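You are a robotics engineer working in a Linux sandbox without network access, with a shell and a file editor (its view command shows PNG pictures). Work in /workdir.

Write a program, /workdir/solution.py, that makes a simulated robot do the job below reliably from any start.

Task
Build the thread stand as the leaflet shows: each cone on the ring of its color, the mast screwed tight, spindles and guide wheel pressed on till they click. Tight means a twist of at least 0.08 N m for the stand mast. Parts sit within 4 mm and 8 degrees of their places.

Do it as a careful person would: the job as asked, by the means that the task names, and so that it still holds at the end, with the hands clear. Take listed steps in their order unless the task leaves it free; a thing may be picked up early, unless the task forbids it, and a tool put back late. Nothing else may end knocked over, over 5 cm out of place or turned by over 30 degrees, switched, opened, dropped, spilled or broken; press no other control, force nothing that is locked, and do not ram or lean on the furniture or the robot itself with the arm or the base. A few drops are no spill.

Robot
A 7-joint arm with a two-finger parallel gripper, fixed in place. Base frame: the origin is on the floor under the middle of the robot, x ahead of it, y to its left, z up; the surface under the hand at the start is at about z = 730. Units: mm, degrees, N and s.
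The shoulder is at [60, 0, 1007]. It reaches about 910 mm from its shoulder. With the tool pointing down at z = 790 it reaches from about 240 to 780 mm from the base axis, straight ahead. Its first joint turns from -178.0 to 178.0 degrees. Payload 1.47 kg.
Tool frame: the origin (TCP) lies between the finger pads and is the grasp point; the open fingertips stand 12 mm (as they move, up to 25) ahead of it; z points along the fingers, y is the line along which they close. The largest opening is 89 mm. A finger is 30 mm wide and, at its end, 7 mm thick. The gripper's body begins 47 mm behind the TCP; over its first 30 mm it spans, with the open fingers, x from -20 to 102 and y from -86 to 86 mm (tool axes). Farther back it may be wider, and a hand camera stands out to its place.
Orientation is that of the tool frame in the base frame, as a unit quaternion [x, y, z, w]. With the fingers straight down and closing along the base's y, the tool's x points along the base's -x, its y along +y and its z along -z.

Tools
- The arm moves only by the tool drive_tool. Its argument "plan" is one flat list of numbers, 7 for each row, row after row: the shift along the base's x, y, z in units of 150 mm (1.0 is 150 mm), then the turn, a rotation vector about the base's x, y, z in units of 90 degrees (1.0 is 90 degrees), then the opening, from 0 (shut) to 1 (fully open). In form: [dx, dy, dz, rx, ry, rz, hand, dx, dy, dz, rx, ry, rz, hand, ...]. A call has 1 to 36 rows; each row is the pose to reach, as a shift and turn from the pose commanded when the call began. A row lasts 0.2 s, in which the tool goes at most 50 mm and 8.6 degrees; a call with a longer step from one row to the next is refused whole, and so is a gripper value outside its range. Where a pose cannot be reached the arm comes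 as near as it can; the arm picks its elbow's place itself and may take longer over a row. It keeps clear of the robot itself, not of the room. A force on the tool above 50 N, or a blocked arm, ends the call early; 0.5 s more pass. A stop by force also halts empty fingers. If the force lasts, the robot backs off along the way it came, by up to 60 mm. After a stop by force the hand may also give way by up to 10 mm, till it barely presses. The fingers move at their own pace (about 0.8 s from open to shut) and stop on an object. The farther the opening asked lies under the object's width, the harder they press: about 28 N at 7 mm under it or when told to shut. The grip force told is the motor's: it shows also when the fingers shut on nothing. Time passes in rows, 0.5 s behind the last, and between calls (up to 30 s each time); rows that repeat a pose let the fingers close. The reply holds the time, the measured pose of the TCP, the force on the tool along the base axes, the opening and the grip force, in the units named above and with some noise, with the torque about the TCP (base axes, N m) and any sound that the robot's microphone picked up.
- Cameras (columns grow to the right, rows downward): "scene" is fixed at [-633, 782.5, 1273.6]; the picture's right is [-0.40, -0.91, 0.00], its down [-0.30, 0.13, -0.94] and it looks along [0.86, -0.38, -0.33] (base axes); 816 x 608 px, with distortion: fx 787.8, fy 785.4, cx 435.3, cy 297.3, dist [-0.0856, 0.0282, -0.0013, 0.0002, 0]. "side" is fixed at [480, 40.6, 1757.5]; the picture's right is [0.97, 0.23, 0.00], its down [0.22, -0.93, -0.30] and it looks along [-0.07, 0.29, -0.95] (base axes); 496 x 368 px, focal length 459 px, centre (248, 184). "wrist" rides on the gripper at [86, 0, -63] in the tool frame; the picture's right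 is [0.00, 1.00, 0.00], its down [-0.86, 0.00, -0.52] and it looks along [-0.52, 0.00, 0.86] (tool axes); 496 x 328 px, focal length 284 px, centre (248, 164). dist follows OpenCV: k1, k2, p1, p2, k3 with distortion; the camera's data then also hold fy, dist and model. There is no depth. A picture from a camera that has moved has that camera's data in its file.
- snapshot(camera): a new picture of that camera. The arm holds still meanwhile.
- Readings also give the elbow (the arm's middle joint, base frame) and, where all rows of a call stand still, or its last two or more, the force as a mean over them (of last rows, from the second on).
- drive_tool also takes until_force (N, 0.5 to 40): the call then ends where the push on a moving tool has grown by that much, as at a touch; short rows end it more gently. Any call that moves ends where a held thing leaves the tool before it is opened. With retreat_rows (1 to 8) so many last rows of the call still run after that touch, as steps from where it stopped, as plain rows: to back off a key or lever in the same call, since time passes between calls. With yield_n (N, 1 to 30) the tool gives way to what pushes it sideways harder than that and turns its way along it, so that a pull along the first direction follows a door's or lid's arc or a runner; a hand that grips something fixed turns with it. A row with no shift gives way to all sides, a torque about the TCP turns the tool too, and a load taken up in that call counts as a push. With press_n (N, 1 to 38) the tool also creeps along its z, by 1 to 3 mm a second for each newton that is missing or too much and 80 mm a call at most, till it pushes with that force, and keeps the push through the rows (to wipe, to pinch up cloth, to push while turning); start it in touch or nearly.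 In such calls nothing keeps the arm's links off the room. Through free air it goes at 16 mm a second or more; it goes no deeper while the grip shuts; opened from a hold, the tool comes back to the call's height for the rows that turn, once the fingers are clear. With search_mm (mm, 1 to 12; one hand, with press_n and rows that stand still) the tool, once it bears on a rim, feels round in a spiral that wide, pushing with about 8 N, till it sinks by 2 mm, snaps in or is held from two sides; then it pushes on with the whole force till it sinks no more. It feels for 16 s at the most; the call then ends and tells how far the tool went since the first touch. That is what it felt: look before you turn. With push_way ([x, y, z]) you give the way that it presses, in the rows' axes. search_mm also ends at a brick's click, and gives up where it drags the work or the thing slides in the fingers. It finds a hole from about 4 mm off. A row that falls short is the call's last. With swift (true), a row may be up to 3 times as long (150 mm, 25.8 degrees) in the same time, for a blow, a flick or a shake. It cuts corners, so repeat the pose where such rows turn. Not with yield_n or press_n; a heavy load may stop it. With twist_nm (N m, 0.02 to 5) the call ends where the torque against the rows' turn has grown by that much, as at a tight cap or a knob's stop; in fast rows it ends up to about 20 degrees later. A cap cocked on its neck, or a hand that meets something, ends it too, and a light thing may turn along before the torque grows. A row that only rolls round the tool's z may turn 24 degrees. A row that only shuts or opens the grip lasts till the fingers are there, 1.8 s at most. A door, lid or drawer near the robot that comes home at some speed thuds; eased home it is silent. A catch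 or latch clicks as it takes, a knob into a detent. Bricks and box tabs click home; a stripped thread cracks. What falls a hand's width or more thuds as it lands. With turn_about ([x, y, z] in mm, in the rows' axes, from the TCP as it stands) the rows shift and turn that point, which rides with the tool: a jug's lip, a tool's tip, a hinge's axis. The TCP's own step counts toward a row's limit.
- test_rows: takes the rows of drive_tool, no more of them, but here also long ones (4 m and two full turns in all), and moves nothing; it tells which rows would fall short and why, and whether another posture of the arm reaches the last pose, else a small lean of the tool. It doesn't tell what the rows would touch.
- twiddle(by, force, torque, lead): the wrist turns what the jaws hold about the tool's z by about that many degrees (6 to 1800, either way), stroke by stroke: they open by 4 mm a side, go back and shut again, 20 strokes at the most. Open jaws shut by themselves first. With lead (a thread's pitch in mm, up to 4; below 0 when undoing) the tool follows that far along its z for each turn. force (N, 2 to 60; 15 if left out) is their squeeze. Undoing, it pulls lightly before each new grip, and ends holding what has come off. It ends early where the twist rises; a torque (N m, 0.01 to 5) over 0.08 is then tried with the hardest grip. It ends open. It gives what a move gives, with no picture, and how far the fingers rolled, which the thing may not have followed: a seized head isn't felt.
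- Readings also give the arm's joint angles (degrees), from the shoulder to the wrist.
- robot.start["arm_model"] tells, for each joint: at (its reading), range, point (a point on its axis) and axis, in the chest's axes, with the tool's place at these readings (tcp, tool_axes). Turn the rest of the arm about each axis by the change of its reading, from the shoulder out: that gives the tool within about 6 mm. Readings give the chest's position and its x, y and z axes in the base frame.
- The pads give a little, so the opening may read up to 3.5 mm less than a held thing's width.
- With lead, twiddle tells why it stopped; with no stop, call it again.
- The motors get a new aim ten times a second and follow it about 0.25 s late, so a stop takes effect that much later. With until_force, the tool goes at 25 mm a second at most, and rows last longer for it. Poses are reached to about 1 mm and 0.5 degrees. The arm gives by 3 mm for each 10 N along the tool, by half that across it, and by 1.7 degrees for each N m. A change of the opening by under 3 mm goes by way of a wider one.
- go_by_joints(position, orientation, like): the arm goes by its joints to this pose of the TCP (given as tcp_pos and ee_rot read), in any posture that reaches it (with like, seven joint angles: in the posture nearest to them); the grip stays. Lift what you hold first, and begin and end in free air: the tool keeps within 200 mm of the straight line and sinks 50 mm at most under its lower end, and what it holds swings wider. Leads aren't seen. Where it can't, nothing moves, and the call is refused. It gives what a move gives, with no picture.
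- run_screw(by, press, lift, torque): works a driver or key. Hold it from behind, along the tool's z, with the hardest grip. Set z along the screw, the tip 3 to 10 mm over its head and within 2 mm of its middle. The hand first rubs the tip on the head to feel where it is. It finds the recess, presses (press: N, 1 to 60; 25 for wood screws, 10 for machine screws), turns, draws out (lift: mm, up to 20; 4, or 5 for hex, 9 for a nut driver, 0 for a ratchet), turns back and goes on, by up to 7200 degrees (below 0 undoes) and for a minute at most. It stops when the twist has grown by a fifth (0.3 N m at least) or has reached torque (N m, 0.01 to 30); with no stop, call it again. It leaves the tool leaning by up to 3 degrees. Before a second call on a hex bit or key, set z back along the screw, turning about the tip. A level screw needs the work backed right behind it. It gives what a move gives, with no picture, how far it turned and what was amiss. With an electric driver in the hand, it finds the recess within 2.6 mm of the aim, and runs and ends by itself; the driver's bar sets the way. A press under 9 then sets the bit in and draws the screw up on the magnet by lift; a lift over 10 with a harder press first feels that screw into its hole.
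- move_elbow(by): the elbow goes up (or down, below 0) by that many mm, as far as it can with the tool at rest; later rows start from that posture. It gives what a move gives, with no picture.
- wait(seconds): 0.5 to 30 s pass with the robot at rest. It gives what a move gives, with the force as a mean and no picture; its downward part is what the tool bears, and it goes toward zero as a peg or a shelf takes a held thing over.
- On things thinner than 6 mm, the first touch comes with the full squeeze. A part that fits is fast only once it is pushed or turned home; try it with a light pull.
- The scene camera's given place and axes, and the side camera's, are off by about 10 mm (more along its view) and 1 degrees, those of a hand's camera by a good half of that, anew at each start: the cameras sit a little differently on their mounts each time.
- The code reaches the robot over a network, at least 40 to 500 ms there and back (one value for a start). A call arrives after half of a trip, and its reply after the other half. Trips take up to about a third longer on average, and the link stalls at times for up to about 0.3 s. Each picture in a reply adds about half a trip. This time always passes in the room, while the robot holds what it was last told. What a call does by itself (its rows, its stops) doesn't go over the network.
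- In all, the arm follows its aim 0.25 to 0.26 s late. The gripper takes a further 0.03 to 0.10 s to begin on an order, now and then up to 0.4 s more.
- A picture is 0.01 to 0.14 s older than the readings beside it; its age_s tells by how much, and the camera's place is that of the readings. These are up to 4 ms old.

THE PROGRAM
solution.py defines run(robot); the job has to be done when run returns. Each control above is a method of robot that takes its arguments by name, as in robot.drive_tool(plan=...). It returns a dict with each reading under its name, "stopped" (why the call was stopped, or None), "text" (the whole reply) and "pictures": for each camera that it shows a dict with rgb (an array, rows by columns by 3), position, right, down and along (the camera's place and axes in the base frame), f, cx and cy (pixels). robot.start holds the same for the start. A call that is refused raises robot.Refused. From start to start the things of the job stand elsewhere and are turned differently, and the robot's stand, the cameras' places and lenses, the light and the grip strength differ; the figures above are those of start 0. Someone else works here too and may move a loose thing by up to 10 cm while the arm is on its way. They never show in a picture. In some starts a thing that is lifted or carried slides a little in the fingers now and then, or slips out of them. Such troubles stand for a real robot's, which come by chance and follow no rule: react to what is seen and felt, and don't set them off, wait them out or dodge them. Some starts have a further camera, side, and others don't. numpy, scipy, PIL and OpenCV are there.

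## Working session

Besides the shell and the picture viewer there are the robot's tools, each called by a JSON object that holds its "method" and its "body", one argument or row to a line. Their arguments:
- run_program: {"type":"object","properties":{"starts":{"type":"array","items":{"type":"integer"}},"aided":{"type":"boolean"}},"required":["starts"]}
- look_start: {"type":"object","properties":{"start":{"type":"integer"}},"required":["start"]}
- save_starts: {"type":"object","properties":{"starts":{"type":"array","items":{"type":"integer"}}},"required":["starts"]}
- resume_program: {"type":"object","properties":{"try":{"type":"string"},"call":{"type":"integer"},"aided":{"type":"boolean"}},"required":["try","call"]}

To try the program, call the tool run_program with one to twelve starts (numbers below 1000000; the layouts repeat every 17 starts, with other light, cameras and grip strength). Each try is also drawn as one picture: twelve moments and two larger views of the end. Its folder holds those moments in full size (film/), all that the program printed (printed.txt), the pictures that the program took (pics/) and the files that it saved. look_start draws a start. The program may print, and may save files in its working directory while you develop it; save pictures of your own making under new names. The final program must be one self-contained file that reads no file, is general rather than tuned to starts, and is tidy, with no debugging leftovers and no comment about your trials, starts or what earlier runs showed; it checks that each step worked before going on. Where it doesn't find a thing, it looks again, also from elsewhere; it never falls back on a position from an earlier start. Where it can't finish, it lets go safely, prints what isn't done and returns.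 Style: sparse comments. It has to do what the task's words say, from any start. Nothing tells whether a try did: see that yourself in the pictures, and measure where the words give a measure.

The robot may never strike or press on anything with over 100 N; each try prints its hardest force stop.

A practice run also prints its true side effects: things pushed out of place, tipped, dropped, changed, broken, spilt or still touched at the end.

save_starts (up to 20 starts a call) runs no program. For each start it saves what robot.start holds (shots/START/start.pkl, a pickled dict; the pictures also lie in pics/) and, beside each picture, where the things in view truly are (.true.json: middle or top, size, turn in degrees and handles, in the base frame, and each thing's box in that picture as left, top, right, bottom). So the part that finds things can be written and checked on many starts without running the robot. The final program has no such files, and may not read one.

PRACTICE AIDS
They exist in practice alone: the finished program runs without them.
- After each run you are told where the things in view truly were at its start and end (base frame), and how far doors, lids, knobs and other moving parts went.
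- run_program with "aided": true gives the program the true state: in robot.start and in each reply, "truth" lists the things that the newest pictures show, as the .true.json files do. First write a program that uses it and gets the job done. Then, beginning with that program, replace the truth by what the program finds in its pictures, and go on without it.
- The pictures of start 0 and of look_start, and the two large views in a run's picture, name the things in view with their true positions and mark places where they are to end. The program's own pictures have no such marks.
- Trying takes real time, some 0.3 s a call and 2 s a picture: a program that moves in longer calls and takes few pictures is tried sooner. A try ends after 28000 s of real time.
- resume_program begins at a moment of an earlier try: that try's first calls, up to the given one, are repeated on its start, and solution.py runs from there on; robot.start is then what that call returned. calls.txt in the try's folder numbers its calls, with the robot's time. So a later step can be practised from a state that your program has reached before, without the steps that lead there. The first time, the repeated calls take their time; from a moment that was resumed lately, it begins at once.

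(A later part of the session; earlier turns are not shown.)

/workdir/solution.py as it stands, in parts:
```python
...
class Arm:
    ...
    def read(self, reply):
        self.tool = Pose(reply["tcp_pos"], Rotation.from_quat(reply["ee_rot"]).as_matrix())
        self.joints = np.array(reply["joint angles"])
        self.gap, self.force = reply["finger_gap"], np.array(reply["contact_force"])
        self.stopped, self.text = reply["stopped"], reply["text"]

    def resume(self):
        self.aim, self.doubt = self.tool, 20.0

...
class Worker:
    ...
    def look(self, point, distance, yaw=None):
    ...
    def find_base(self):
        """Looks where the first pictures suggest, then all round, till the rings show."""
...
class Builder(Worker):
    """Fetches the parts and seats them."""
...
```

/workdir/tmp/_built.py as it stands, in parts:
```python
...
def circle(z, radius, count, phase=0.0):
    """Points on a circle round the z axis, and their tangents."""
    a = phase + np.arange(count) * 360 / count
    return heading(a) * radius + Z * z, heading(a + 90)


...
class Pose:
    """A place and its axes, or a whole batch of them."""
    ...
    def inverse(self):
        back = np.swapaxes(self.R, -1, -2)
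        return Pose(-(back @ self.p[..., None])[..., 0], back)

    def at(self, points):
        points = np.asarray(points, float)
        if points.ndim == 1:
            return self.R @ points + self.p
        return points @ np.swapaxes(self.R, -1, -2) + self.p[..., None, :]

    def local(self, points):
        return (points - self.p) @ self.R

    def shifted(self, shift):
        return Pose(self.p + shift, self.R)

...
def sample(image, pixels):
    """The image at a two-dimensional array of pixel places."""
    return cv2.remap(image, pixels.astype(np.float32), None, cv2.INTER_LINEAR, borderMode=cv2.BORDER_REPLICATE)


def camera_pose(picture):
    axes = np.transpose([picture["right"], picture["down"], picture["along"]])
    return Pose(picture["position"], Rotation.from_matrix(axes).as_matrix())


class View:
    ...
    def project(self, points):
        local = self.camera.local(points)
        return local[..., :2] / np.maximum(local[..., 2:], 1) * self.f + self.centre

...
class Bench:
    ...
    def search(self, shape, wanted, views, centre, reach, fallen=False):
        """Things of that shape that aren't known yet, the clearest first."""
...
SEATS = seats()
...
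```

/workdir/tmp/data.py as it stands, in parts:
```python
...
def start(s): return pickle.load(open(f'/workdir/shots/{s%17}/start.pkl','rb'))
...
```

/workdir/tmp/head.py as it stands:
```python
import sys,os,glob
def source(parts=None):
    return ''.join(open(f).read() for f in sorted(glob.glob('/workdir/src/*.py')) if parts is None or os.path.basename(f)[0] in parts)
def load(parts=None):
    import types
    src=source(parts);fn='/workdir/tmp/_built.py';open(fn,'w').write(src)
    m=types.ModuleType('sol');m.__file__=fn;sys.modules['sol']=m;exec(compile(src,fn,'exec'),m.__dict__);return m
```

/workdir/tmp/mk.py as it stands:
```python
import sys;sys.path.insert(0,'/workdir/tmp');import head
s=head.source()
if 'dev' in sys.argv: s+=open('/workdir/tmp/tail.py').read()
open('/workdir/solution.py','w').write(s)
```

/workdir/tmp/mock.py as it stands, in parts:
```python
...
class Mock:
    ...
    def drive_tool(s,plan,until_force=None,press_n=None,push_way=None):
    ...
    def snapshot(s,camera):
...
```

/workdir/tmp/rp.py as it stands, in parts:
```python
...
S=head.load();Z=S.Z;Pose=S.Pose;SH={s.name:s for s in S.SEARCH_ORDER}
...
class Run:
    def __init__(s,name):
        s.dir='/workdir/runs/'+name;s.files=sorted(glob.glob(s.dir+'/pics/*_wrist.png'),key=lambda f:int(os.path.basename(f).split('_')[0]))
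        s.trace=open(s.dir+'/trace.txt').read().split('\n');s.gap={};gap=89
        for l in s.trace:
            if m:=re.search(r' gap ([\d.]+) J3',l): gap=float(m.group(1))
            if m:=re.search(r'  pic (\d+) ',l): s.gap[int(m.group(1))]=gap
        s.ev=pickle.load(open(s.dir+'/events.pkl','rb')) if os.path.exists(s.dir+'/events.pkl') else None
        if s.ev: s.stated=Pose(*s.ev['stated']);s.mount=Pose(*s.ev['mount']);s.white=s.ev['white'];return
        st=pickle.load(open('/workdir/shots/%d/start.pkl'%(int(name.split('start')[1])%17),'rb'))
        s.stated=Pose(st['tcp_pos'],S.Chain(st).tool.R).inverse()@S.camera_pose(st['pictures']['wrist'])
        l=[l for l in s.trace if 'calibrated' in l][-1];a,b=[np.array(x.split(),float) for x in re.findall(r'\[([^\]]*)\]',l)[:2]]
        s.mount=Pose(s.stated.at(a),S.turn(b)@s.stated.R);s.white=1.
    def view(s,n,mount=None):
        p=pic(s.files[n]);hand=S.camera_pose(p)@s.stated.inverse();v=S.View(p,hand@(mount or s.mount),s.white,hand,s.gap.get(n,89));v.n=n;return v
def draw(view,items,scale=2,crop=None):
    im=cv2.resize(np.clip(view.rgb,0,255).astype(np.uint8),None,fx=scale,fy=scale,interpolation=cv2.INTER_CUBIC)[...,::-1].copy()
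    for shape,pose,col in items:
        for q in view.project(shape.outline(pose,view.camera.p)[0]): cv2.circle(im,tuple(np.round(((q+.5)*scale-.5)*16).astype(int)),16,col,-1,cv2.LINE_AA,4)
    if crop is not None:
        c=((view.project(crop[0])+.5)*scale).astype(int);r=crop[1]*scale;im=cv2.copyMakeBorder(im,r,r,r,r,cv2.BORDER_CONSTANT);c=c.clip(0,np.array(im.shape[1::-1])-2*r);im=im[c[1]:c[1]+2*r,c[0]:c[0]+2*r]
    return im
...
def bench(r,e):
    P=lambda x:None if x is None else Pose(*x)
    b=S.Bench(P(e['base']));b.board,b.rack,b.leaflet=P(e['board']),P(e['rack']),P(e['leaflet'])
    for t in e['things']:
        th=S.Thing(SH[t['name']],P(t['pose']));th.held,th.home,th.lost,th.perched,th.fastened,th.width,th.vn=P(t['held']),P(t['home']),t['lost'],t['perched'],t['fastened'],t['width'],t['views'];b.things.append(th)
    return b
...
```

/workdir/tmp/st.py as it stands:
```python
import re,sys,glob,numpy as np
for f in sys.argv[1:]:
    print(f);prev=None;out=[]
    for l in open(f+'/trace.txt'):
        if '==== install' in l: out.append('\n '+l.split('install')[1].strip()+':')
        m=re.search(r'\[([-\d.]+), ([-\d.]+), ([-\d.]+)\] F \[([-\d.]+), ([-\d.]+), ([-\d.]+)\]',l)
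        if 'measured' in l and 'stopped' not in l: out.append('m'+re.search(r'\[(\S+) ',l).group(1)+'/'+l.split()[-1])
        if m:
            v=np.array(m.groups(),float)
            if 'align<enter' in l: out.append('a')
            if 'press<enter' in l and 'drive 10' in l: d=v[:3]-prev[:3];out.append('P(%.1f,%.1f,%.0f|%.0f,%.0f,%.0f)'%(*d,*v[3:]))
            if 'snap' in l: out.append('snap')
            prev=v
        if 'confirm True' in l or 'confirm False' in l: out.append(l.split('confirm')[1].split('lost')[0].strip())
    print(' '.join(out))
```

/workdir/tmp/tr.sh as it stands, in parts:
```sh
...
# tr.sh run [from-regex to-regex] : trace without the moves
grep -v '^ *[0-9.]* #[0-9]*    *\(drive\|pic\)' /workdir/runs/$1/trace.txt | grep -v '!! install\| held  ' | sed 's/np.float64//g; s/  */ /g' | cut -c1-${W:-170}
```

View /workdir/runs/013_start25/film.png

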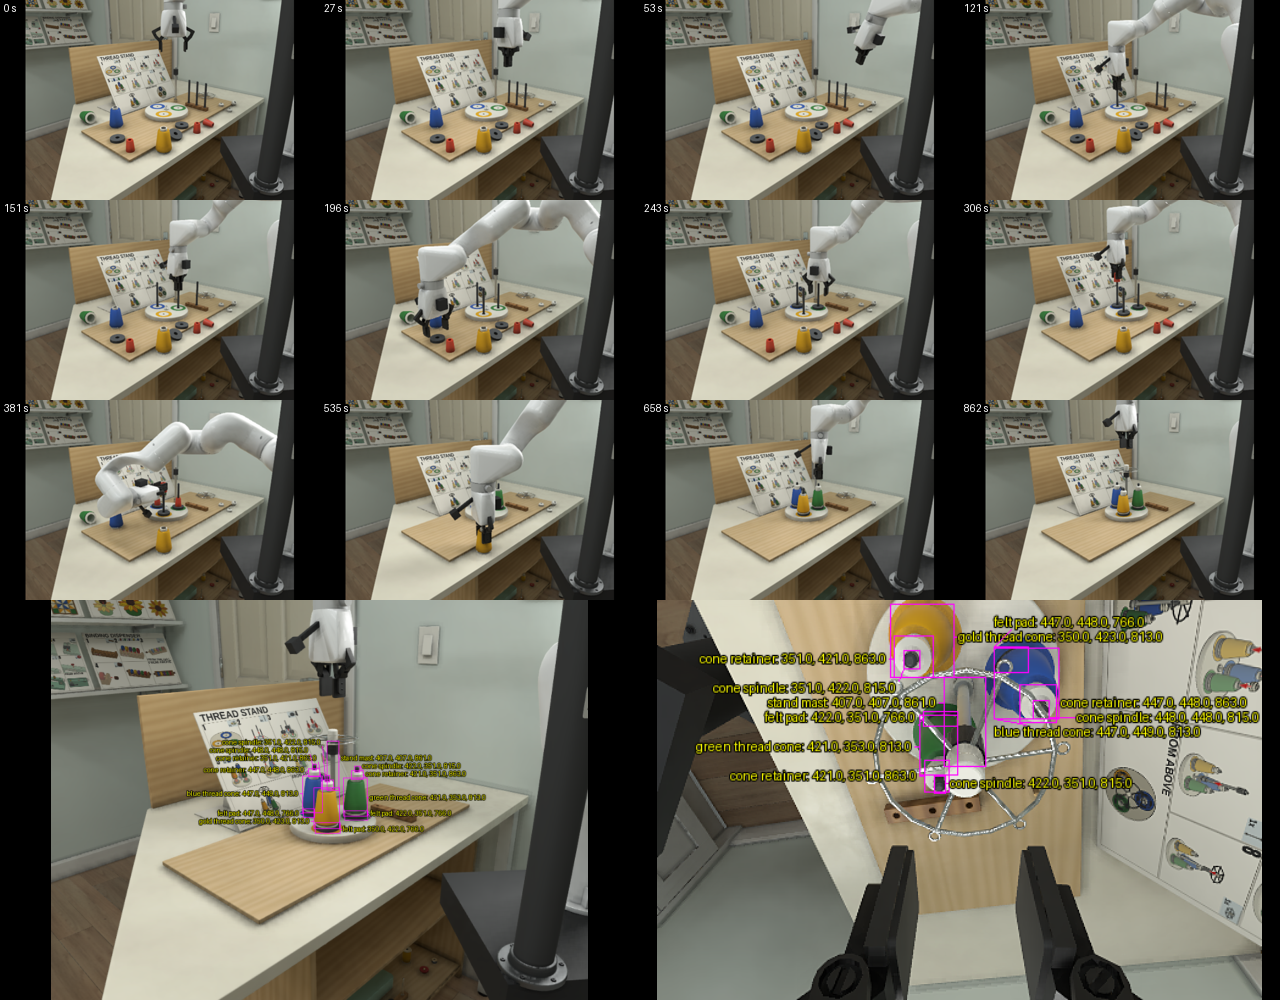

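```bash
cd /workdir/tmp; export OMP_NUM_THREADS=1 OPENBLAS_NUM_THREADS=1; sed -i "s/'press<enter' in l/'press<push' in l/" st.py; (python3 t7.py 013_start22 | cut -c1-1500 > /tmp/a.txt & python3 t7.py 013_start20 | cut -c1-1500 > /tmp/b.txt; wait); cat /tmp/a.txt /tmp/b.txt; grep -h 'inspected\|picked' ../runs/013_start22/trace.txt | head -8 | cut -c1-150; cd ..; python3 tmp/st.py runs/013_start22 runs/013_start20 | grep 'spindle\|mast' | cut -c1-330; cat runs/013_start22/pics/$(ls runs/013_start22/pics | grep wrist.json | head -1)
```

```text
013_start22 run [-0.8   1.73  6.07] [-0.28  0.29 -0.08] [523.95  50.46 761.  ] 0.01 
 all [-0.86  1.74  6.05] [-0.3   0.28 -0.09] [523.97  50.53 761.  ] -0.0 res 0.150
s(-0.1  0.2  0.0)(-0.1  0.1  0.0) | s(-0.0 -0.1 -0.0)( 0.0 -0.2  0.0) | s( 0.1 -0.1 -0.0)(-0.0 -0.1  0.0) | s(-0.1  0.2  0.0)(-0.2  0.1  0.0) | s(-0.0  0.1 -0.0)(-0.0  0.0 -0.0) | m0( 0.0  0.1  0.0)(-0.1 -0.0  0.0) | m0( 0.2 -0.0 -0.0)( 0.1 -0.1 -0.0) | c0( 0.2  0.1 -0.0)( 0.1  0.0  0.0) | m1( 0.4  0.1 -0.0)( 0.3  0.0 -0.0) | m2(-0.0  0.1 -0.0)(-0.1 -0.0 -0.0) | c2(-0.4  0.2 -0.0)(-0.4  0.1 -0.0) | c3( 0.1  0.2 -0.0)( 0.0  0.1 -0.0) | c4( 0.0  0.1 -0.1)(-0.0  0.1 -0.0) | m6( 0.0  0.1 -0.0)(-0.1 -0.0 -0.0) | m7( 0.3  0.0  0.0)( 0.2  0.0  0.0) | m10( 0.2  0.3 -0.0)( 0.1  0.2 -0.0) | m11( 0.3  0.1 -0.1)( 0.2 -0.0 -0.1)
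013_start20 run [ 3.84 -3.73 -6.76] [-0.07  0.15  0.15] [478.23 406.69 761.  ] 44.97 
 all [ 3.74 -3.75 -6.82] [-0.09  0.15  0.16] [478.35 406.68 761.  ] 44.96 res 0.112
s( 0.3  0.4  0.0)( 0.1  0.4  0.0) | s(-0.0  0.3  0.0)(-0.2  0.3  0.0) | s(-0.2  0.2 -0.0)(-0.3  0.1 -0.0) | s( 0.2 -0.1  0.0)( 0.1  0.0  0.0) | s(-0.1  0.0  0.0)(-0.1  0.1 -0.0) | s(-0.1 -0.2 -0.0)(-0.3 -0.2 -0.0) | m0( 0.4 -0.1  0.0)( 0.2 -0.0  0.0) | m1(-0.0 -0.0  0.0)(-0.1  0.0  0.0) | m1( 0.2 -0.1  0.0)( 0.1  0.0  0.0) | i2( 0.0 -0.2 -0.0)(-0.0 -0.1 -0.0) | m2( 0.1 -0.1 -0.0)(-0.1 -0.1 -0.0) | c2( 0.3  0.0 -0.0)( 0.1  0.1 -0.0) | m3( 0.1 -0.1 -0.0)(-0.1 -0.0 -0.0) | m4(-0.0 -0.0 -0.0)(-0.0  0.0 -0.0) | m5( 0.0 -0.1  0.0)(-0.1  0.0  0.0) | m6( 0.1  0.0 -0.0)( 0.0  0.0 -0.0) | m7(-0.0 -0.1 -0.0)(-0.1 -0.1 -0.0) | m8( 0.1 -0.1 -0.1)( 0.1 -0.1 -0.1) | m10( 0.4  0.1 -0.0)( 0.2  0.2 -0.0)
  93.3 #50 inspected spindle [507.1 -99.7 744.0] tilt 0.0@-121 mid [507.1 -99.7 810.5]
 103.9 #56 picked spindle cost 1.0 width 9.4 gap 9.9 tool tilt 0 [0.7 0.0 123.3] lean -0.1
 150.2 #96 inspected spindle [411.2 -99.4 744.0] tilt 0.0@-31 mid [411.2 -99.4 810.5]
 160.0 #101 picked spindle cost 0.9 width 9.4 gap 9.8 tool tilt 0 [0.0 0.0 122.5] lean 0.1
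 184.2 #123 inspected spindle [459.1 -99.4 744.0] tilt 0.0@-44 mid [459.1 -99.4 810.5]
 194.5 #129 picked spindle cost 0.8 width 9.4 gap 9.9 tool tilt 0 [0.1 0.0 123.6] lean 0.1
 225.7 #153 inspected felt pad [667.4 359.4 736.4] tilt 15.9@1 mid [668.8 359.5 741.2]
 234.5 #158 picked felt pad cost 7.1 width 54.0 gap 54.0 tool tilt 4 [-2.0 0.0 27.0] lean 14.9
 0 spindle: m2.6/-1.2 a a P(1.6,-0.4,-4|0,0,5) m0.4/-0.0 a a a a a P(2.0,0.1,-5|0,-0,9) m-1.6/1.0 a a a a a a a a P(2.3,-0.3,-5|0,-1,8) m-2.8/1.7 a P(0.1,-0.5,-18|-4,0,9) snap True lift -1.0 
 1 spindle: m1.0/-2.2 a a a a a a a a a a P(0.8,-0.4,-18|-3,-1,9) snap True lift -0.5 
 2 spindle: m2.3/-1.9 a a a P(1.2,0.3,-4|-1,-1,7) m2.1/-1.8 a a a a a P(0.8,-1.6,-17|-2,-3,7) snap True lift -0.5 
 15 mast: m0.3/-0.1 P(0.1,0.8,-4|-0,0,6) m-0.3/0.1 a a a P(1.6,-0.5,-12|1,-1,4) True lift 0.0 
 0 spindle: m-0.3/0.6 a a P(-0.6,-0.6,-16|-5,-3,6) snap True lift 0.5 
 1 spindle: m-2.2/0.7 a P(1.1,1.3,-5|-0,-2,8) m-3.4/1.3 a a a a P(0.8,1.7,-4|0,-1,7) m-4.1/1.7 P(0.7,1.0,-17|-2,-1,8) snap True lift 0.0 
 2 spindle: m-1.2/0.9 a a a a P(1.2,1.1,-5|-1,-2,8) m-1.7/1.1 a P(0.4,1.1,-4|-1,-1,7) m-2.1/1.4 a P(-1.1,1.6,-17|-2,-2,8) snap True lift 0.0 
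 15 mast: m-1.0/0.4 a a a P(0.2,0.3,-4|-0,0,4) m-1.2/0.4 a a a a a a a P(-0.3,0.5,-12|-2,-1,4) True lift 0.0 
{"position": [236.5, 387.0, 1122.2], "right": [0.0005, 1.0, 0.0007], "down": [0.8562, -0.0008, 0.5166], "along": [0.5166, 0.0003, -0.8562], "f": 284.5, "cx": 248.0, "cy": 164.0, "age_s": 0.028}
```

```bash
cd /workdir/tmp; export OMP_NUM_THREADS=1 OPENBLAS_NUM_THREADS=1; cat > t11.py <<'E'
from rp import *
ims=[]
for a in sys.argv[1:]:
    name,d=a.split(':');r=Run(name);E=r.ev['list']
    k=[k for k,e in enumerate(E) if e['kind']=='measure' and e['done']==int(d)][0];e=E[k];v=r.view(e['pic']+1);t=e['things'][e['index']];h=Pose(*t['held']);h2=Pose(*E[k+1]['things'][e['index']]['held'])
    pose=v.hand@h2;print(h.p,h2.p,h2.at(Z*112),v.hand.p)
    v.rgb=255*(np.clip(v.rgb,0,255)/255)**.7
    ims.append(np.hstack([draw(v,it,7,(pose.at(Z*z),22)) for z in(8,126) for it in([],[(S.SPINDLE,v.hand@h,(0,255,0)),(S.SPINDLE,pose,(0,0,255))])]))
cv2.imwrite('/tmp/o.png',np.vstack(ims))
E
python3 t11.py 013_start22:0 013_start22:1 013_start20:1
```

```text
[  0.7   0.  123.3] [  2.6   0.7 123.3] [ 0.3  0.7 11.3] [579.8  51.3 906.8]
[  0.    0.  122.5] [  1.    0.6 123.6] [-3.2  0.6 11.7] [493.5   1.  904.3]
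[ -0.6   0.  124. ] [ -2.2   0.  124. ] [-0.8  0.  12. ] [494.6 350.5 908.1]
```

View /tmp/o.png

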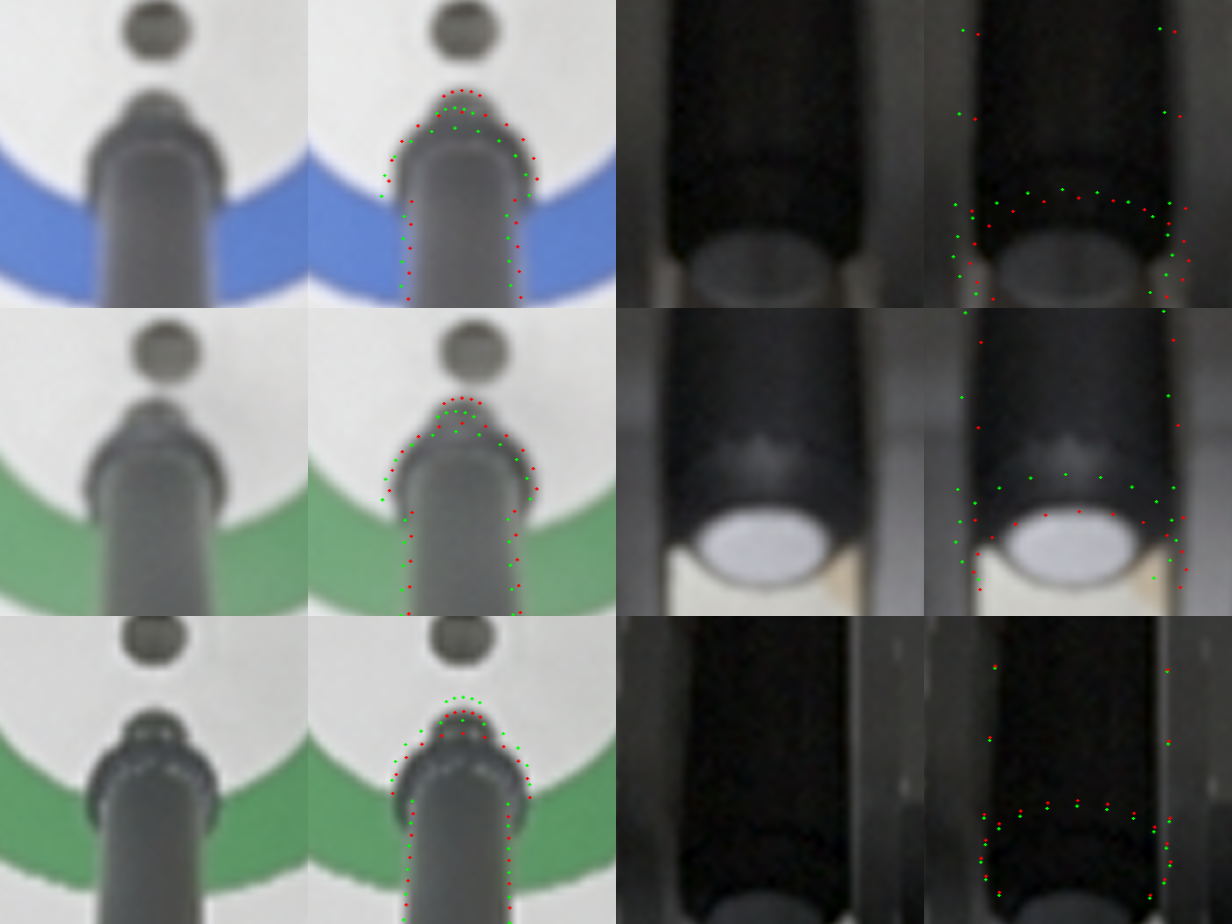

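```bash
cd /workdir; for s in 013_start22 013_start20 012_start13 012_start1 011_start4; do echo $s; sed -n '/install 0 /,/install 3 /p' runs/$s/trace.txt | grep 'measured\|press_n\|picked' | grep -v "stopped" | sed 's/np.float64//g; s/  */ /g; s/press<[a-z<]*//; s/gap.*J7 [-0-9]*//; s/^ *[0-9.]* #[0-9]* //; s/drive//; s/cost.*tilt//; s/.press_n.://' | tr '\n' ';' | sed 's/picked/\npicked/g' | cut -c1-700; echo; done
```

```text
013_start22

picked spindle  0 [0.7 0.0 123.3] lean -0.1;measured [2.6 0.7 123.3] lean -1.2; 10 { 8}  [583.5, 50.8, 883.8] F [0.3, 0.3, 4.6]  ;measured [0.4 0.4 123.3] lean -0.0; 10 { 8}  [582.9, 51.2, 883.7] F [0.3, -0.1, 8.8]  ;measured [-1.6 0.4 123.3] lean 1.0; 10 { 8}  [581.6, 51.3, 883.7] F [0.1, -1.0, 8.1]  ;measured [-2.8 0.7 123.3] lean 1.7; 10 { 8}  [582.5, 50.0, 871.0] F [-4.2, 0.2, 9.2]  ['heard: snap']; 5 { 12}  [582.4, 50.1, 871.0] F [-3.9, -0.4, 12.2]  ;
picked spindle  0 [0.0 0.0 122.5] lean 0.1;measured [1.0 0.6 123.6] lean -2.2; 10 { 8}  [497.3, 2.8, 870.3] F [-3.2, -0.7, 9.1]  ['heard: snap']; 5 { 12}  [497.3, 2.8, 870.3] F [-1.8, -0.5, 11.7]  ;
picked spindle  0 [0.1 0.0 123.6] lean 0.1;measured [2.3 0.6 123.4] lean -1.9; 10 { 8}  [495.8, 103.1, 884.1] F [-0.9, -0.7, 7.0]  ;measured [2.1 0.2 123.4] lean -1.8; 10 { 8}  [496.2, 101.8, 871.5] F [-2.4, -2.8, 7.0]  ['heard: snap']; 5 { 12}  [496.2, 101.8, 871.5] F [-3.1, -2.7, 11.4]  ;

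013_start20

picked spindle  0 [0.5 -0.0 123.7] lean 0.2;measured [-0.3 0.0 123.6] lean 0.6; 10 { 8}  [519.0, 446.9, 871.8] F [-4.7, -3.3, 6.5]  ['heard: snap']; 5 { 12}  [518.9, 446.9, 871.8] F [-5.1, -4.6, 10.8]  ;
picked spindle  0 [-0.6 0.0 124.0] lean -0.2;measured [-2.2 0.0 124.0] lean 0.7; 10 { 8}  [494.7, 352.7, 884.4] F [-0.4, -1.8, 8.4]  ;measured [-3.4 0.1 123.9] lean 1.3; 10 { 8}  [493.9, 352.5, 884.5] F [0.0, -1.2, 7.1]  ;measured [-4.1 0.1 123.9] lean 1.7; 10 { 8}  [493.3, 351.1, 871.7] F [-1.5, -1.2, 7.6]  ['heard: snap']; 5 { 12}  [493.1, 351.0, 871.7] F [-1.0, 1.0, 12.0]  ;
picked spindle  0 [0.5 -0.0 123.2] lean -0.0;measured [-1.2 -0.1 123.2] lean 0.9; 10 { 8}  [423.0, 422.2, 883.4] F [-0.9, -1.8, 7.8]  ;measured [-1.7 -0.1 123.2] lean 1.1; 10 { 8}  [422.7, 421.7, 883.6] F [-1.0, -0.7, 7.3]  ;measured [-2.1 -0.1 123.1] lean 1.4; 10 { 8}  [421.6, 420.9, 870.8] F [-1.7, -2.2, 8.5]  ['heard: snap']; 5 { 12}  [421.5, 420.8, 870.8] F [-3.2, -0.7, 12.5]  ;

012_start13

picked spindle  0 [-0.6 0.0 123.1] lean 0.1;measured [-1.4 -0.5 122.9] lean -2.0; 10 { 8}  [487.2, 418.8, 883.9] F [-1.7, -0.9, 8.8]  ;measured [-2.7 -0.5 122.9] lean -1.3; 10 { 8}  [487.3, 417.9, 884.0] F [0.0, -0.9, 7.4]  ;measured [-3.5 -0.4 123.0] lean -0.9; 10 { 8}  [486.1, 416.9, 884.0] F [-0.8, -0.2, 8.1]  ;measured [-4.5 -0.6 122.9] lean -0.3; 10 { 8}  [487.8, 419.5, 884.1] F [-0.4, -0.4, 8.3]  ;measured [-5.3 -0.5 123.0] lean 0.2; 10 { 8}  [487.9, 417.1, 883.9] F [-1.4, -0.8, 9.5]  ;measured [-6.6 -0.5 122.8] lean 1.0; 10 { 8}  [484.2, 414.9, 871.2] F [-3.4, -4.3, 7.7]  ['heard: snap']; 5 { 14}  [484.4, 415.1, 871.2] F [-5.6, -6.5, 14.1]  ;
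picked spindle  0 [0.5 -0.0 123.9] lean -0.1;measured [-0.3 -0.6 123.8] lean -2.1; 10 { 8}  [462.1, 320.0, 884.8] F [-0.7, -0.2, 6.9]  ;measured [-1.7 -0.6 123.8] lean -1.3; 10 { 8}  [459.6, 318.4, 872.0] F [-4.8, -3.0, 8.0]  ['heard: snap']; 5 { 14}  [459.8, 318.4, 872.0] F [-7.7, -4.8, 13.8]  ;
picked spindle  0 [-1.3 -0.0 123.9] lean 0.2;measured [-3.7 -0.5 128.0] lean -4.1; 10 { 8}  [395.2, 398.8, 884.6] F [0.7, 1.1, 6.7]  ; 5 { 14}  [396.1, 400.2, 883.8] F [-0.2, 0.2, 13.3]  ; 5 { 22}  [396.9, 402.7, 883.1] F [2.0, 1.9, 19.4]  ;measured [-5.1 -0.2 123.6] lean -1.0; 10 { 8}  [390.2, 392.0, 870.6] F [-4.2, -1.9, 6.5]  ['heard: snap']; 5 { 14}  [390.3, 392.1, 870.5] F [-6.2, -5.1, 14.1]  ;

012_start1

picked spindle  0 [-0.2 0.0 124.0] lean -0.1;measured [-0.3 1.0 123.9] lean -0.3; 10 { 8}  [584.0, -48.9, 871.9] F [-2.8, -1.8, 8.7]  ['heard: snap']; 5 { 14}  [584.1, -48.9, 871.9] F [-5.5, -1.3, 14.1]  ;
picked spindle  0 [0.3 0.0 123.3] lean 0.1;measured [0.4 1.1 123.2] lean -0.2; 10 { 8}  [495.2, -98.6, 884.0] F [-1.7, -0.1, 8.2]  ;measured [-0.2 0.6 123.2] lean 0.2; 10 { 8}  [495.9, -100.3, 871.3] F [-3.0, -0.2, 8.1]  ['heard: snap']; 5 { 14}  [496.0, -100.4, 871.3] F [-7.0, -1.1, 14.4]  ;
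picked spindle  0 [0.1 -0.0 123.5] lean -0.3;measured [0.1 1.0 123.4] lean -0.4; 10 { 8}  [496.5, 1.0, 871.5] F [-2.0, -1.1, 8.3]  ['heard: snap']; 5 { 14}  [496.7, 0.9, 871.5] F [-6.2, -0.4, 14.8]  ;

011_start4

picked spindle  0 [-0.1 -0.0 123.2] lean 0.0;measured [2.0 -0.0 122.8] lean -2.2; 10 { 8}  [586.3, 51.4, 885.8] F [2.0, -0.1, 3.5]  ;measured [3.9 -0.0 122.6] lean -3.2; 10 { 8}  [585.7, 51.0, 886.0] F [-0.1, 0.6, 8.2]  ;measured [2.6 -0.0 122.7] lean -2.6; 10 { 8}  [584.9, 50.9, 886.1] F [-0.3, 0.0, 7.9]  ;measured [0.9 -0.0 122.8] lean -1.7; 10 { 8}  [585.6, 51.6, 873.3] F [-4.0, -0.9, 7.7]  ['heard: snap']; 5 { 14}  [585.7, 51.6, 873.3] F [-6.4, -0.9, 13.5]  ;
picked spindle  0 [-0.6 0.0 122.9] lean -0.0;measured [0.8 -0.0 122.9] lean -0.9; 10 { 8}  [496.2, -1.3, 874.8] F [1.9, 0.0, -0.3]  ; 5 { 14}  [496.6, -1.0, 873.1] F [-4.1, 1.0, 12.8]  ['heard: snap'];
picked spindle  0 [-0.3 0.0 122.5] lean 0.0;measured [0.4 -0.0 122.4] lean -0.4; 10 { 8}  [496.1, 99.1, 872.7] F [-3.0, -1.7, 7.5]  ['heard: snap']; 5 { 14}  [496.4, 99.1, 872.7] F [-5.1, -2.7, 13.9]  ;
```

```bash
cd /workdir/tmp; export OMP_NUM_THREADS=1 OPENBLAS_NUM_THREADS=1; cat > t15.py <<'E'
from rp import *
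from scipy.ndimage import gaussian_filter1d
ims=[]
for name in sys.argv[1:]:
    r=Run(name);E=r.ev['list'];seen=set()
    for k,e in enumerate(E):
        if e['kind']=='measure' and e['done']<3 and e['done'] not in seen:
            seen.add(e['done']);v=r.view(e['pic']+1);t=e['things'][e['index']];h=Pose(*t['held']);h2=Pose(*E[k+1]['things'][e['index']]['held']);h=h.shifted(S.Y*h2.p[1]);pose=v.hand@h
            # rectified: the plane of the top face, and the near side line
            x,y=np.meshgrid(np.arange(-8,8.01,.1),np.arange(-6,6.01,.1),indexing='ij')
            c=h.at(Z*133);P=v.hand.at((c+np.dstack([-x,y,0*x])).reshape(-1,3)).reshape(*x.shape,3)
            im=S.sample(v.rgb,v.project(P));im=255*(np.clip(im,0,255)/255)**.55
            im=im.astype(np.uint8)[...,::-1].copy();cv2.circle(im,(60,80),31,(0,0,255),1)
            for zz,col in((131,(0,255,0)),(130,(255,0,0))):
                q=v.project(v.hand.at(h.at(Z*zz)+S.X*4.8));row=np.argmin(abs(v.project(P[:,60])[:,1]-q[1]));cv2.line(im,(40,row),(52,row),col,1)
            ims.append(im)
n=len(ims)//2*2
cv2.imwrite('/tmp/o.png',cv2.resize(np.vstack([np.hstack(ims[:n//2]),np.hstack(ims[n//2:n])]),None,fx=1.7,fy=1.7))
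E
python3 t15.py 013_start22 013_start20 013_start25 013_start30
```

```text
(no output)
```

View /tmp/o.png

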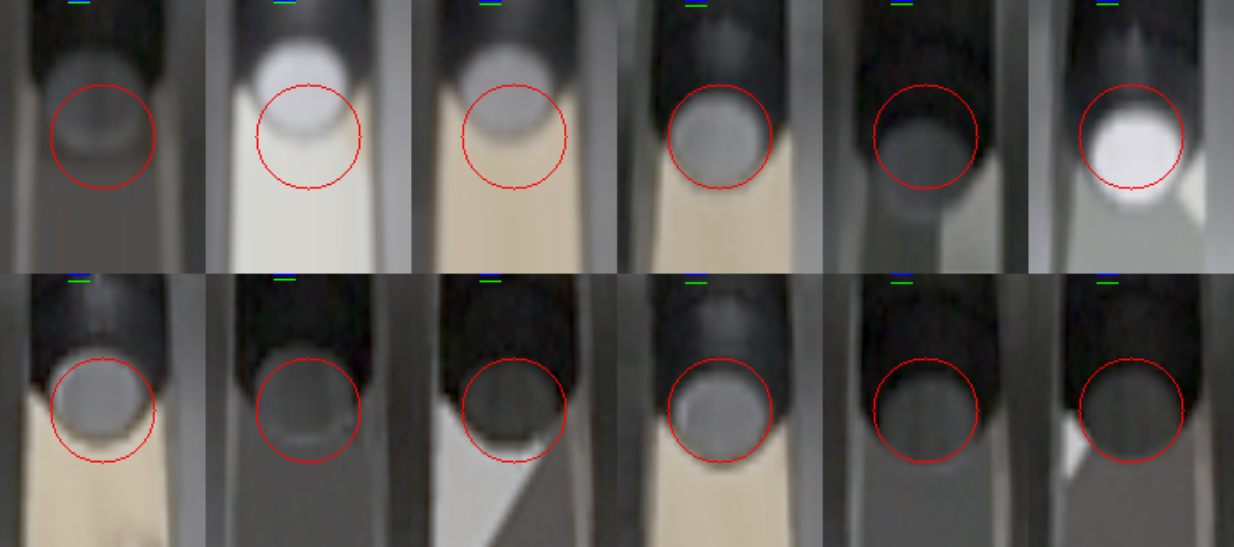

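```bash
cd /workdir/tmp; export OMP_NUM_THREADS=1 OPENBLAS_NUM_THREADS=1; cat > t16.py <<'E'
from rp import *
for name in sys.argv[1:]:
    r=Run(name);E=r.ev['list'];out=[]
    for k,e in enumerate(E):
        if e['kind']=='measure' and E[k-1]['kind']=='pick':
            t=e['things'][e['index']];h=Pose(*t['held']);h2=Pose(*E[k+1]['things'][e['index']]['held']);sh=SH[t['name']]
            if h.tilt>170: d=h2.at(sh.middle)-h.at(sh.middle);out.append('%s(%.1f %.1f %.1f)'%(t['name'][-4:],*d))
    print(name,(r.stated.inverse()@r.mount).p,r.mount.p,' '.join(out))
E
python3 t16.py 013_start22 013_start20 013_start25 013_start30
cat > t17.py <<'E'
from rp import *
ims=[]
for name in sys.argv[1:]:
    r=Run(name);E=r.ev['list'];row=[]
    for k,e in enumerate(E):
        if e['kind'] in('inspect','confirm') and e['done']<3:
            v=r.view(e['pic']+1);pose=Pose(*E[k+1]['things'][e['index']]['pose']) if e['kind']=='inspect' else Pose(*e['base'])@S.SEATS[e['done']].home
            h=v.hand.inverse()@pose
            x,y=np.meshgrid(np.arange(-8,8.01,.1),np.arange(-6,6.01,.1),indexing='ij')
            c=h.at(Z*133);P=v.hand.at((c+np.dstack([-x,y,0*x])).reshape(-1,3)).reshape(*x.shape,3)
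            im=S.sample(v.rgb,v.project(P));im=255*(np.clip(im,0,255)/255)**.55
            im=im.astype(np.uint8)[...,::-1].copy();cv2.circle(im,(60,80),29,(0,0,255),1);cv2.putText(im,e['kind'][0]+'%d'%c[2],(2,14),0,.45,(0,255,255));row.append(im)
    ims.append(np.hstack(row[:6]))
cv2.imwrite('/tmp/o.png',cv2.resize(np.vstack(ims),None,fx=1.5,fy=1.5))
E
python3 t17.py 013_start22 013_start20 013_start25
```

```text
013_start22 [-0.8  1.7  6.1] [ 82.5  -0.4 -58.3] ndle(0.7 0.7 -0.0) ndle(-1.7 0.6 1.2) ndle(-0.1 0.6 -0.1)  pad(0.8 0.5 1.2)  pad(1.0 0.4 1.4) lder(0.5 0.6 0.9) lder(0.7 0.5 1.3) cone(0.1 0.3 0.5) cone(0.1 0.2 0.5) iner(0.6 0.4 0.9) mast(0.6 1.0 0.5) heel(0.5 0.8 0.7)
013_start20 [ 3.8 -3.7 -6.8] [ 92.3   3.7 -66.6] ndle(-0.3 0.0 -0.1) ndle(-0.6 0.0 -0.0) ndle(-0.7 -0.1 -0.0)  pad(-0.1 0.0 -0.1)  pad(-0.6 0.1 -0.9)  pad(-0.5 0.1 -0.7) lder(-0.6 0.0 -0.9) lder(-0.3 0.1 -0.5) lder(-0.5 0.1 -0.9) cone(-0.5 -0.1 -0.6) cone(-0.8 -0.1 -0.8) iner(-0.4 0.0 -0.5) iner(-0.5 0.1 -0.9) mast(-0.7 -0.7 -0.5)
013_start25 [-1.7  1.2 -3.6] [ 87.8  -1.5 -66.5] ndle(0.3 0.6 0.2) ndle(0.3 0.7 0.1) ndle(0.2 0.8 0.0)  pad(0.2 0.5 0.3)  pad(0.3 0.6 0.5)  pad(-0.6 0.5 -0.8) lder(0.1 0.5 0.1) lder(0.2 0.5 0.3) cone(-0.2 0.7 -0.2) cone(-0.2 0.5 7.6) iner(0.6 0.5 0.9) iner(0.3 0.4 0.4) iner(0.1 0.5 -0.5) mast(0.3 2.0 0.4) heel(0.1 0.2 0.2)
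013_start30 [-0.6  3.7 -1.3] [ 83.5   0.1 -66.1] ndle(-0.2 0.5 -0.2) ndle(-0.3 0.5 -0.0) ndle(-0.2 0.7 -0.0)  pad(-0.3 0.7 -0.4)  pad(-0.1 0.7 -0.1)  pad(-0.4 0.7 -0.5) lder(-0.3 0.6 -0.4) lder(-0.1 0.5 -0.2) lder(-0.4 0.7 -0.6) cone(-0.6 0.6 -0.5) cone(-0.4 0.7 -0.4) iner(-0.5 0.7 -0.7) iner(-0.1 0.7 -0.2) iner(-0.3 0.6 -0.5) mast(-0.7 -0.6 -0.7) heel(0.0 0.6 -0.0)
```

View /tmp/o.png

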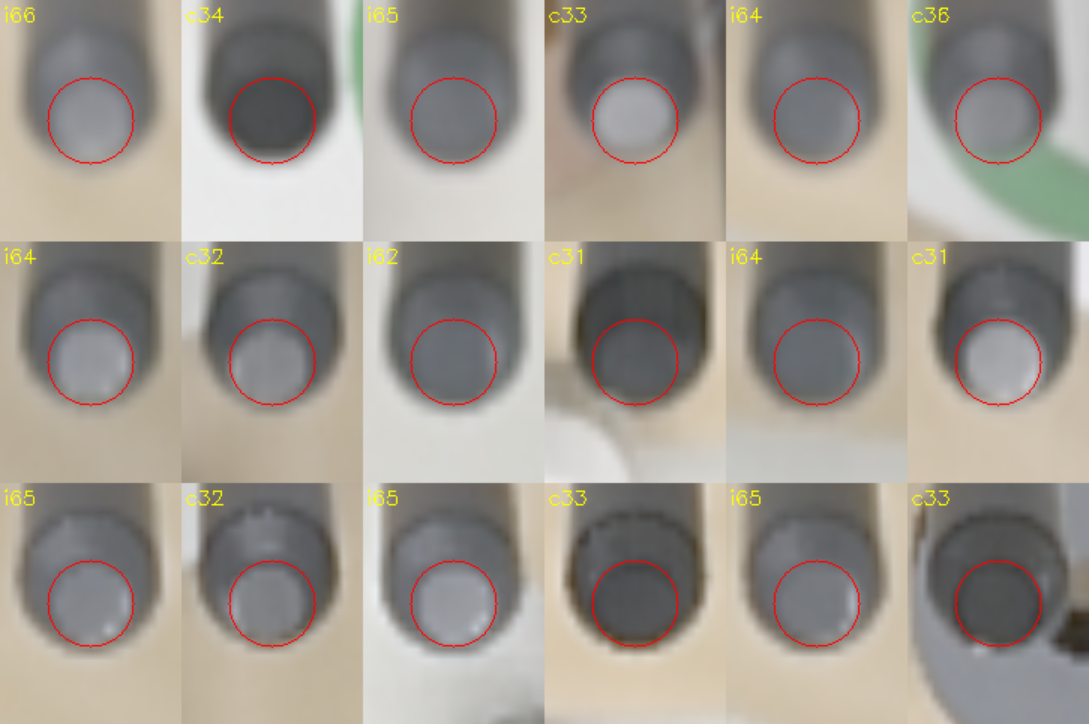

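```bash
cd /workdir/tmp; export OMP_NUM_THREADS=1 OPENBLAS_NUM_THREADS=1; cat > t18.py <<'E'
from rp import *
np.set_printoptions(precision=2)
for name in sys.argv[1:]:
    r=Run(name);D=[];last=None
    for l in r.trace:
        if m:=re.search(r'\[([-\d.]+), ([-\d.]+), ([-\d.]+)\] F',l): last=np.array(m.groups(),float)
        if m:=re.search(r'  pic (\d+) ',l):
            p=json.load(open(r.files[int(m.group(1))].replace('.png','.json')));hand=S.camera_pose(p)@r.stated.inverse();D.append(np.r_[hand.local(last),last-hand.p])
    D=np.array(D);print(name,r.stated.p,'in tool',D[:,:3].mean(0),D[:,:3].std(0),'in world',D[:,3:].mean(0),D[:,3:].std(0))
    print(D[[0,1,2,20,40]][:,:3].ravel())
E
python3 t18.py 013_start22 013_start20 013_start25 013_start30 012_start1 012_start13; grep -m2 -B3 'pic 1[67] ' ../runs/013_start22/trace.txt | cut -c1-170
```

```text
013_start22 [ 87.1    0.41 -62.6 ] in tool [1.38 0.55 0.5 ] [0.5  0.7  0.36] in world [ 1.32 -0.67 -0.34] [0.65 0.63 0.46]
[0.4  1.46 0.29 1.8  0.98 0.61 0.29 1.04 0.26 1.92 0.77 0.95 2.05 1.31 0.53]
013_start20 [ 85.57  -0.16 -62.73] in tool [-0.99 -0.36  0.15] [0.53 0.63 0.39] in world [-1.12 -0.2  -0.2 ] [0.43 0.53 0.4 ]
[ 0.19 -0.24  0.06 -1.48 -0.81  0.73 -0.2  -0.68  0.18 -1.68 -0.45  0.2  -1.34  0.84  0.26]
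013_start25 [ 86.9    0.27 -62.8 ] in tool [0.66 0.85 0.06] [0.56 0.47 0.39] in world [ 1.05 -0.24 -0.04] [0.49 0.52 0.42]
[ 0.2   0.33 -0.05  0.52  1.16  0.22  0.18  0.02  0.04  0.82  0.85 -0.06  0.71  0.68  1.21]
013_start30 [ 85.97   0.68 -63.13] in tool [-0.67  0.73 -0.24] [0.36 0.42 0.23] in world [-0.09 -1.02  0.21] [0.4  0.34 0.19]
[ 0.08 -0.12 -0.01 -0.89  0.75 -0.12 -0.37 -0.07 -0.39 -0.75  0.76 -0.5  -0.93  0.48 -0.48]
012_start1 [ 86.5   1.1 -63. ] in tool [ 0.21  1.29 -0.18] [0.55 0.69 0.31] in world [ 0.49 -1.02  0.16] [0.92 0.62 0.29]
[ 0.84  1.57 -0.14  0.56  1.87 -0.09 -0.76  1.28 -0.25 -0.08  2.01 -0.44 -0.34  1.38 -0.83]
012_start13 [ 85.09  -0.14 -62.71] in tool [-1.54 -0.61  0.02] [0.48 0.58 0.3 ] in world [-1.52 -0.35 -0.13] [0.55 0.76 0.28]
[-0.01 -0.03  0.15 -1.74 -1.    0.69 -0.43 -0.22  0.24 -1.64 -0.95  0.22 -1.93 -0.93  0.12]
  89.3 #47    thing retainer [656.6 -195.4 738.1] tilt 41.4@0 mid [ 661.3 -195.4  743.4] score 0.62
  89.3 #47 ==== install 0 spindle
  93.3 #49    drive 12  follow<travel<fetch<install [506.6, -100.4, 942.9] F [0.0, -1.0, 0.0] gap 27.0 J3 35 J7 -56  
  93.3 #50   pic 16 picture<inspect<fetch<install
--
 103.9 #56 picked spindle cost 1.0 width 9.4 gap 9.9 tool tilt 0 [0.7 0.0 123.3] lean -0.1
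 107.0 #58    drive 12  follow<travel<deliver<install [581.7, 50.5, 906.5] F [0.0, 0.4, 1.0] gap 9.9 J3 45 J7 16  
 107.0 #58 held     [0.7 0.0 123.3] lean -0.1
 107.0 #59   pic 17 picture<measure<deliver<install
```

```bash
cd /workdir; cp solution.py tmp/solution_013.py; python3 tmp/mk.py; cat >> solution.py <<'E'


def run(robot):
    import pickle
    w = Builder(robot); w.find_base(); arm = w.arm; log = []
    def note(tag, cmd):
        a = (arm.tool.p, arm.tool.R, arm.joints)
        r = robot.snapshot(camera="wrist")
        log.append(dict(tag=tag, cmd=cmd, drive=a, snap={k: r[k] for k in ("tcp_pos", "ee_rot", "joint angles", "clock")}, pic=r["pictures"]["wrist"]))
    def go(rows, **k):
        rows = np.array(rows, float); plan = np.c_[rows / 150, np.zeros((len(rows), 4))].round(6).ravel().tolist()
        arm.read(robot.drive_tool(plan=plan, **k)); return rows[-1]
    for yaw in (0, 120):
        w.look(w.bench.base.p, 190, yaw); c = np.zeros(3); note("look", c.copy()); note("again", c.copy())
        for k in range(8):
            c = c + go([[0, 0, 0.1 * (-1) ** k]]); note("nudge", c.copy())
        for k in range(2):
            c = c + go([[0, 0, 0]] * 2); note("still", c.copy())
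        for k in range(4):
            c = c + go([[0, 0, 20], [0, 0, 20], [0, 0, 10], [0, 0, 0], [0, 0, 0]]); note("updown", c.copy())
        for d in ([.5, 0, 0], [.5, 0, 0], [-1, 0, 0], [0, .5, 0], [0, .5, 0], [0, -1, 0]):
            c = c + go([d]); note("step", c.copy())
        for k in range(3):
            go([[0, 0, 0]] * 3, press_n=3, push_way=[0, 0, -1]); note("press", c.copy())
        c = c + go([[0, 0, 10], [0, 0, 20], [0, 0, 20]]); note("up", c.copy()); arm.resume()
    pickle.dump(dict(log=log, start={k: v for k, v in robot.start.items() if k != "pictures"}, pic0={k: v for k, v in robot.start["pictures"]["wrist"].items() if k != "rgb"}, base=(w.bench.base.p, w.bench.base.R), white=w.white), open("exp.pkl", "wb"))
E
```

```text
(no output)
```

{"method": "run_program", "body": {
  "starts": [22]
}}

```text
start 22: the program crashed; ended at 9 s after 7 calls; force stops 0; side effects: none; picture: runs/014_start22/film.png
truly, at the start (base frame, mm): felt pad middle [670.0, 359.0, 742.0], turned 94.0 degrees; cone holder middle [484.0, 202.0, 761.0], turned -34.0 degrees; gold thread cone middle [574.0, 259.0, 783.0], turned -1.0 degrees; cone retainer middle [318.0, -150.0, 737.0], turned -159.0 degrees; felt pad middle [353.0, 374.0, 746.0], turned 168.0 degrees; cone holder middle [393.0, 301.0, 761.0], turned -157.0 degrees; green thread cone middle [539.0, 335.0, 783.0], turned 82.0 degrees; cone retainer middle [663.0, -196.0, 744.0], turned -134.0 degrees; felt pad middle [343.0, 217.0, 743.0], turned 35.0 degrees; cone holder middle [317.0, -42.0, 743.0], turned -93.0 degrees; blue thread cone middle [286.0, 127.0, 753.0], turned 106.0 degrees; cone retainer middle [533.0, -160.0, 748.0], turned 135.0 degrees; cone spindle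 middle [508.0, -100.0, 810.0], turned -90.0 degrees; cone spindle middle [460.0, -100.0, 810.0], turned -90.0 degrees; cone spindle middle [412.0, -100.0, 810.0], turned -90.0 degrees; stand mast middle [595.0, -100.0, 836.0], turned -90.0 degrees
truly, at the end (base frame, mm): felt pad middle [670.0, 359.0, 742.0], turned 94.0 degrees; cone holder middle [484.0, 202.0, 761.0], turned -34.0 degrees; gold thread cone middle [574.0, 259.0, 783.0], turned -1.0 degrees; cone retainer middle [318.0, -150.0, 737.0], turned -159.0 degrees; felt pad middle [353.0, 374.0, 746.0], turned 168.0 degrees; cone holder middle [393.0, 301.0, 761.0], turned -157.0 degrees; green thread cone middle [539.0, 335.0, 783.0], turned 82.0 degrees; cone retainer middle [663.0, -196.0, 744.0], turned -134.0 degrees; felt pad middle [343.0, 217.0, 743.0], turned 35.0 degrees; cone holder middle [317.0, -42.0, 743.0], turned -93.0 degrees; blue thread cone middle [286.0, 127.0, 753.0], turned 106.0 degrees; cone retainer middle [533.0, -160.0, 748.0], turned 135.0 degrees; cone spindle middle [508.0, -100.0, 810.0], turned -90.0 degrees; cone spindle middle [460.0, -100.0, 810.0], turned -90.0 degrees; cone spindle middle [412.0, -100.0, 810.0], turned -90.0 degrees; stand mast middle [595.0, -100.0, 836.0], turned -90.0 degrees
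Traceback (most recent call last):
  File "solution.py", line 1759, in run
    w.look(w.bench.base.p, 190, yaw); c = np.zeros(3); note("look", c.copy()); note("again", c.copy())
                                                       ~~~~^^^^^^^^^^^^^^^^^^
  File "solution.py", line 1754, in note
    log.append(dict(tag=tag, cmd=cmd, drive=a, snap={k: r[k] for k in ("tcp_pos", "ee_rot", "joint angles", "clock")}, pic=r["pictures"]["wrist"]))
                                                        ~^^^
KeyError: 'tcp_pos'
```

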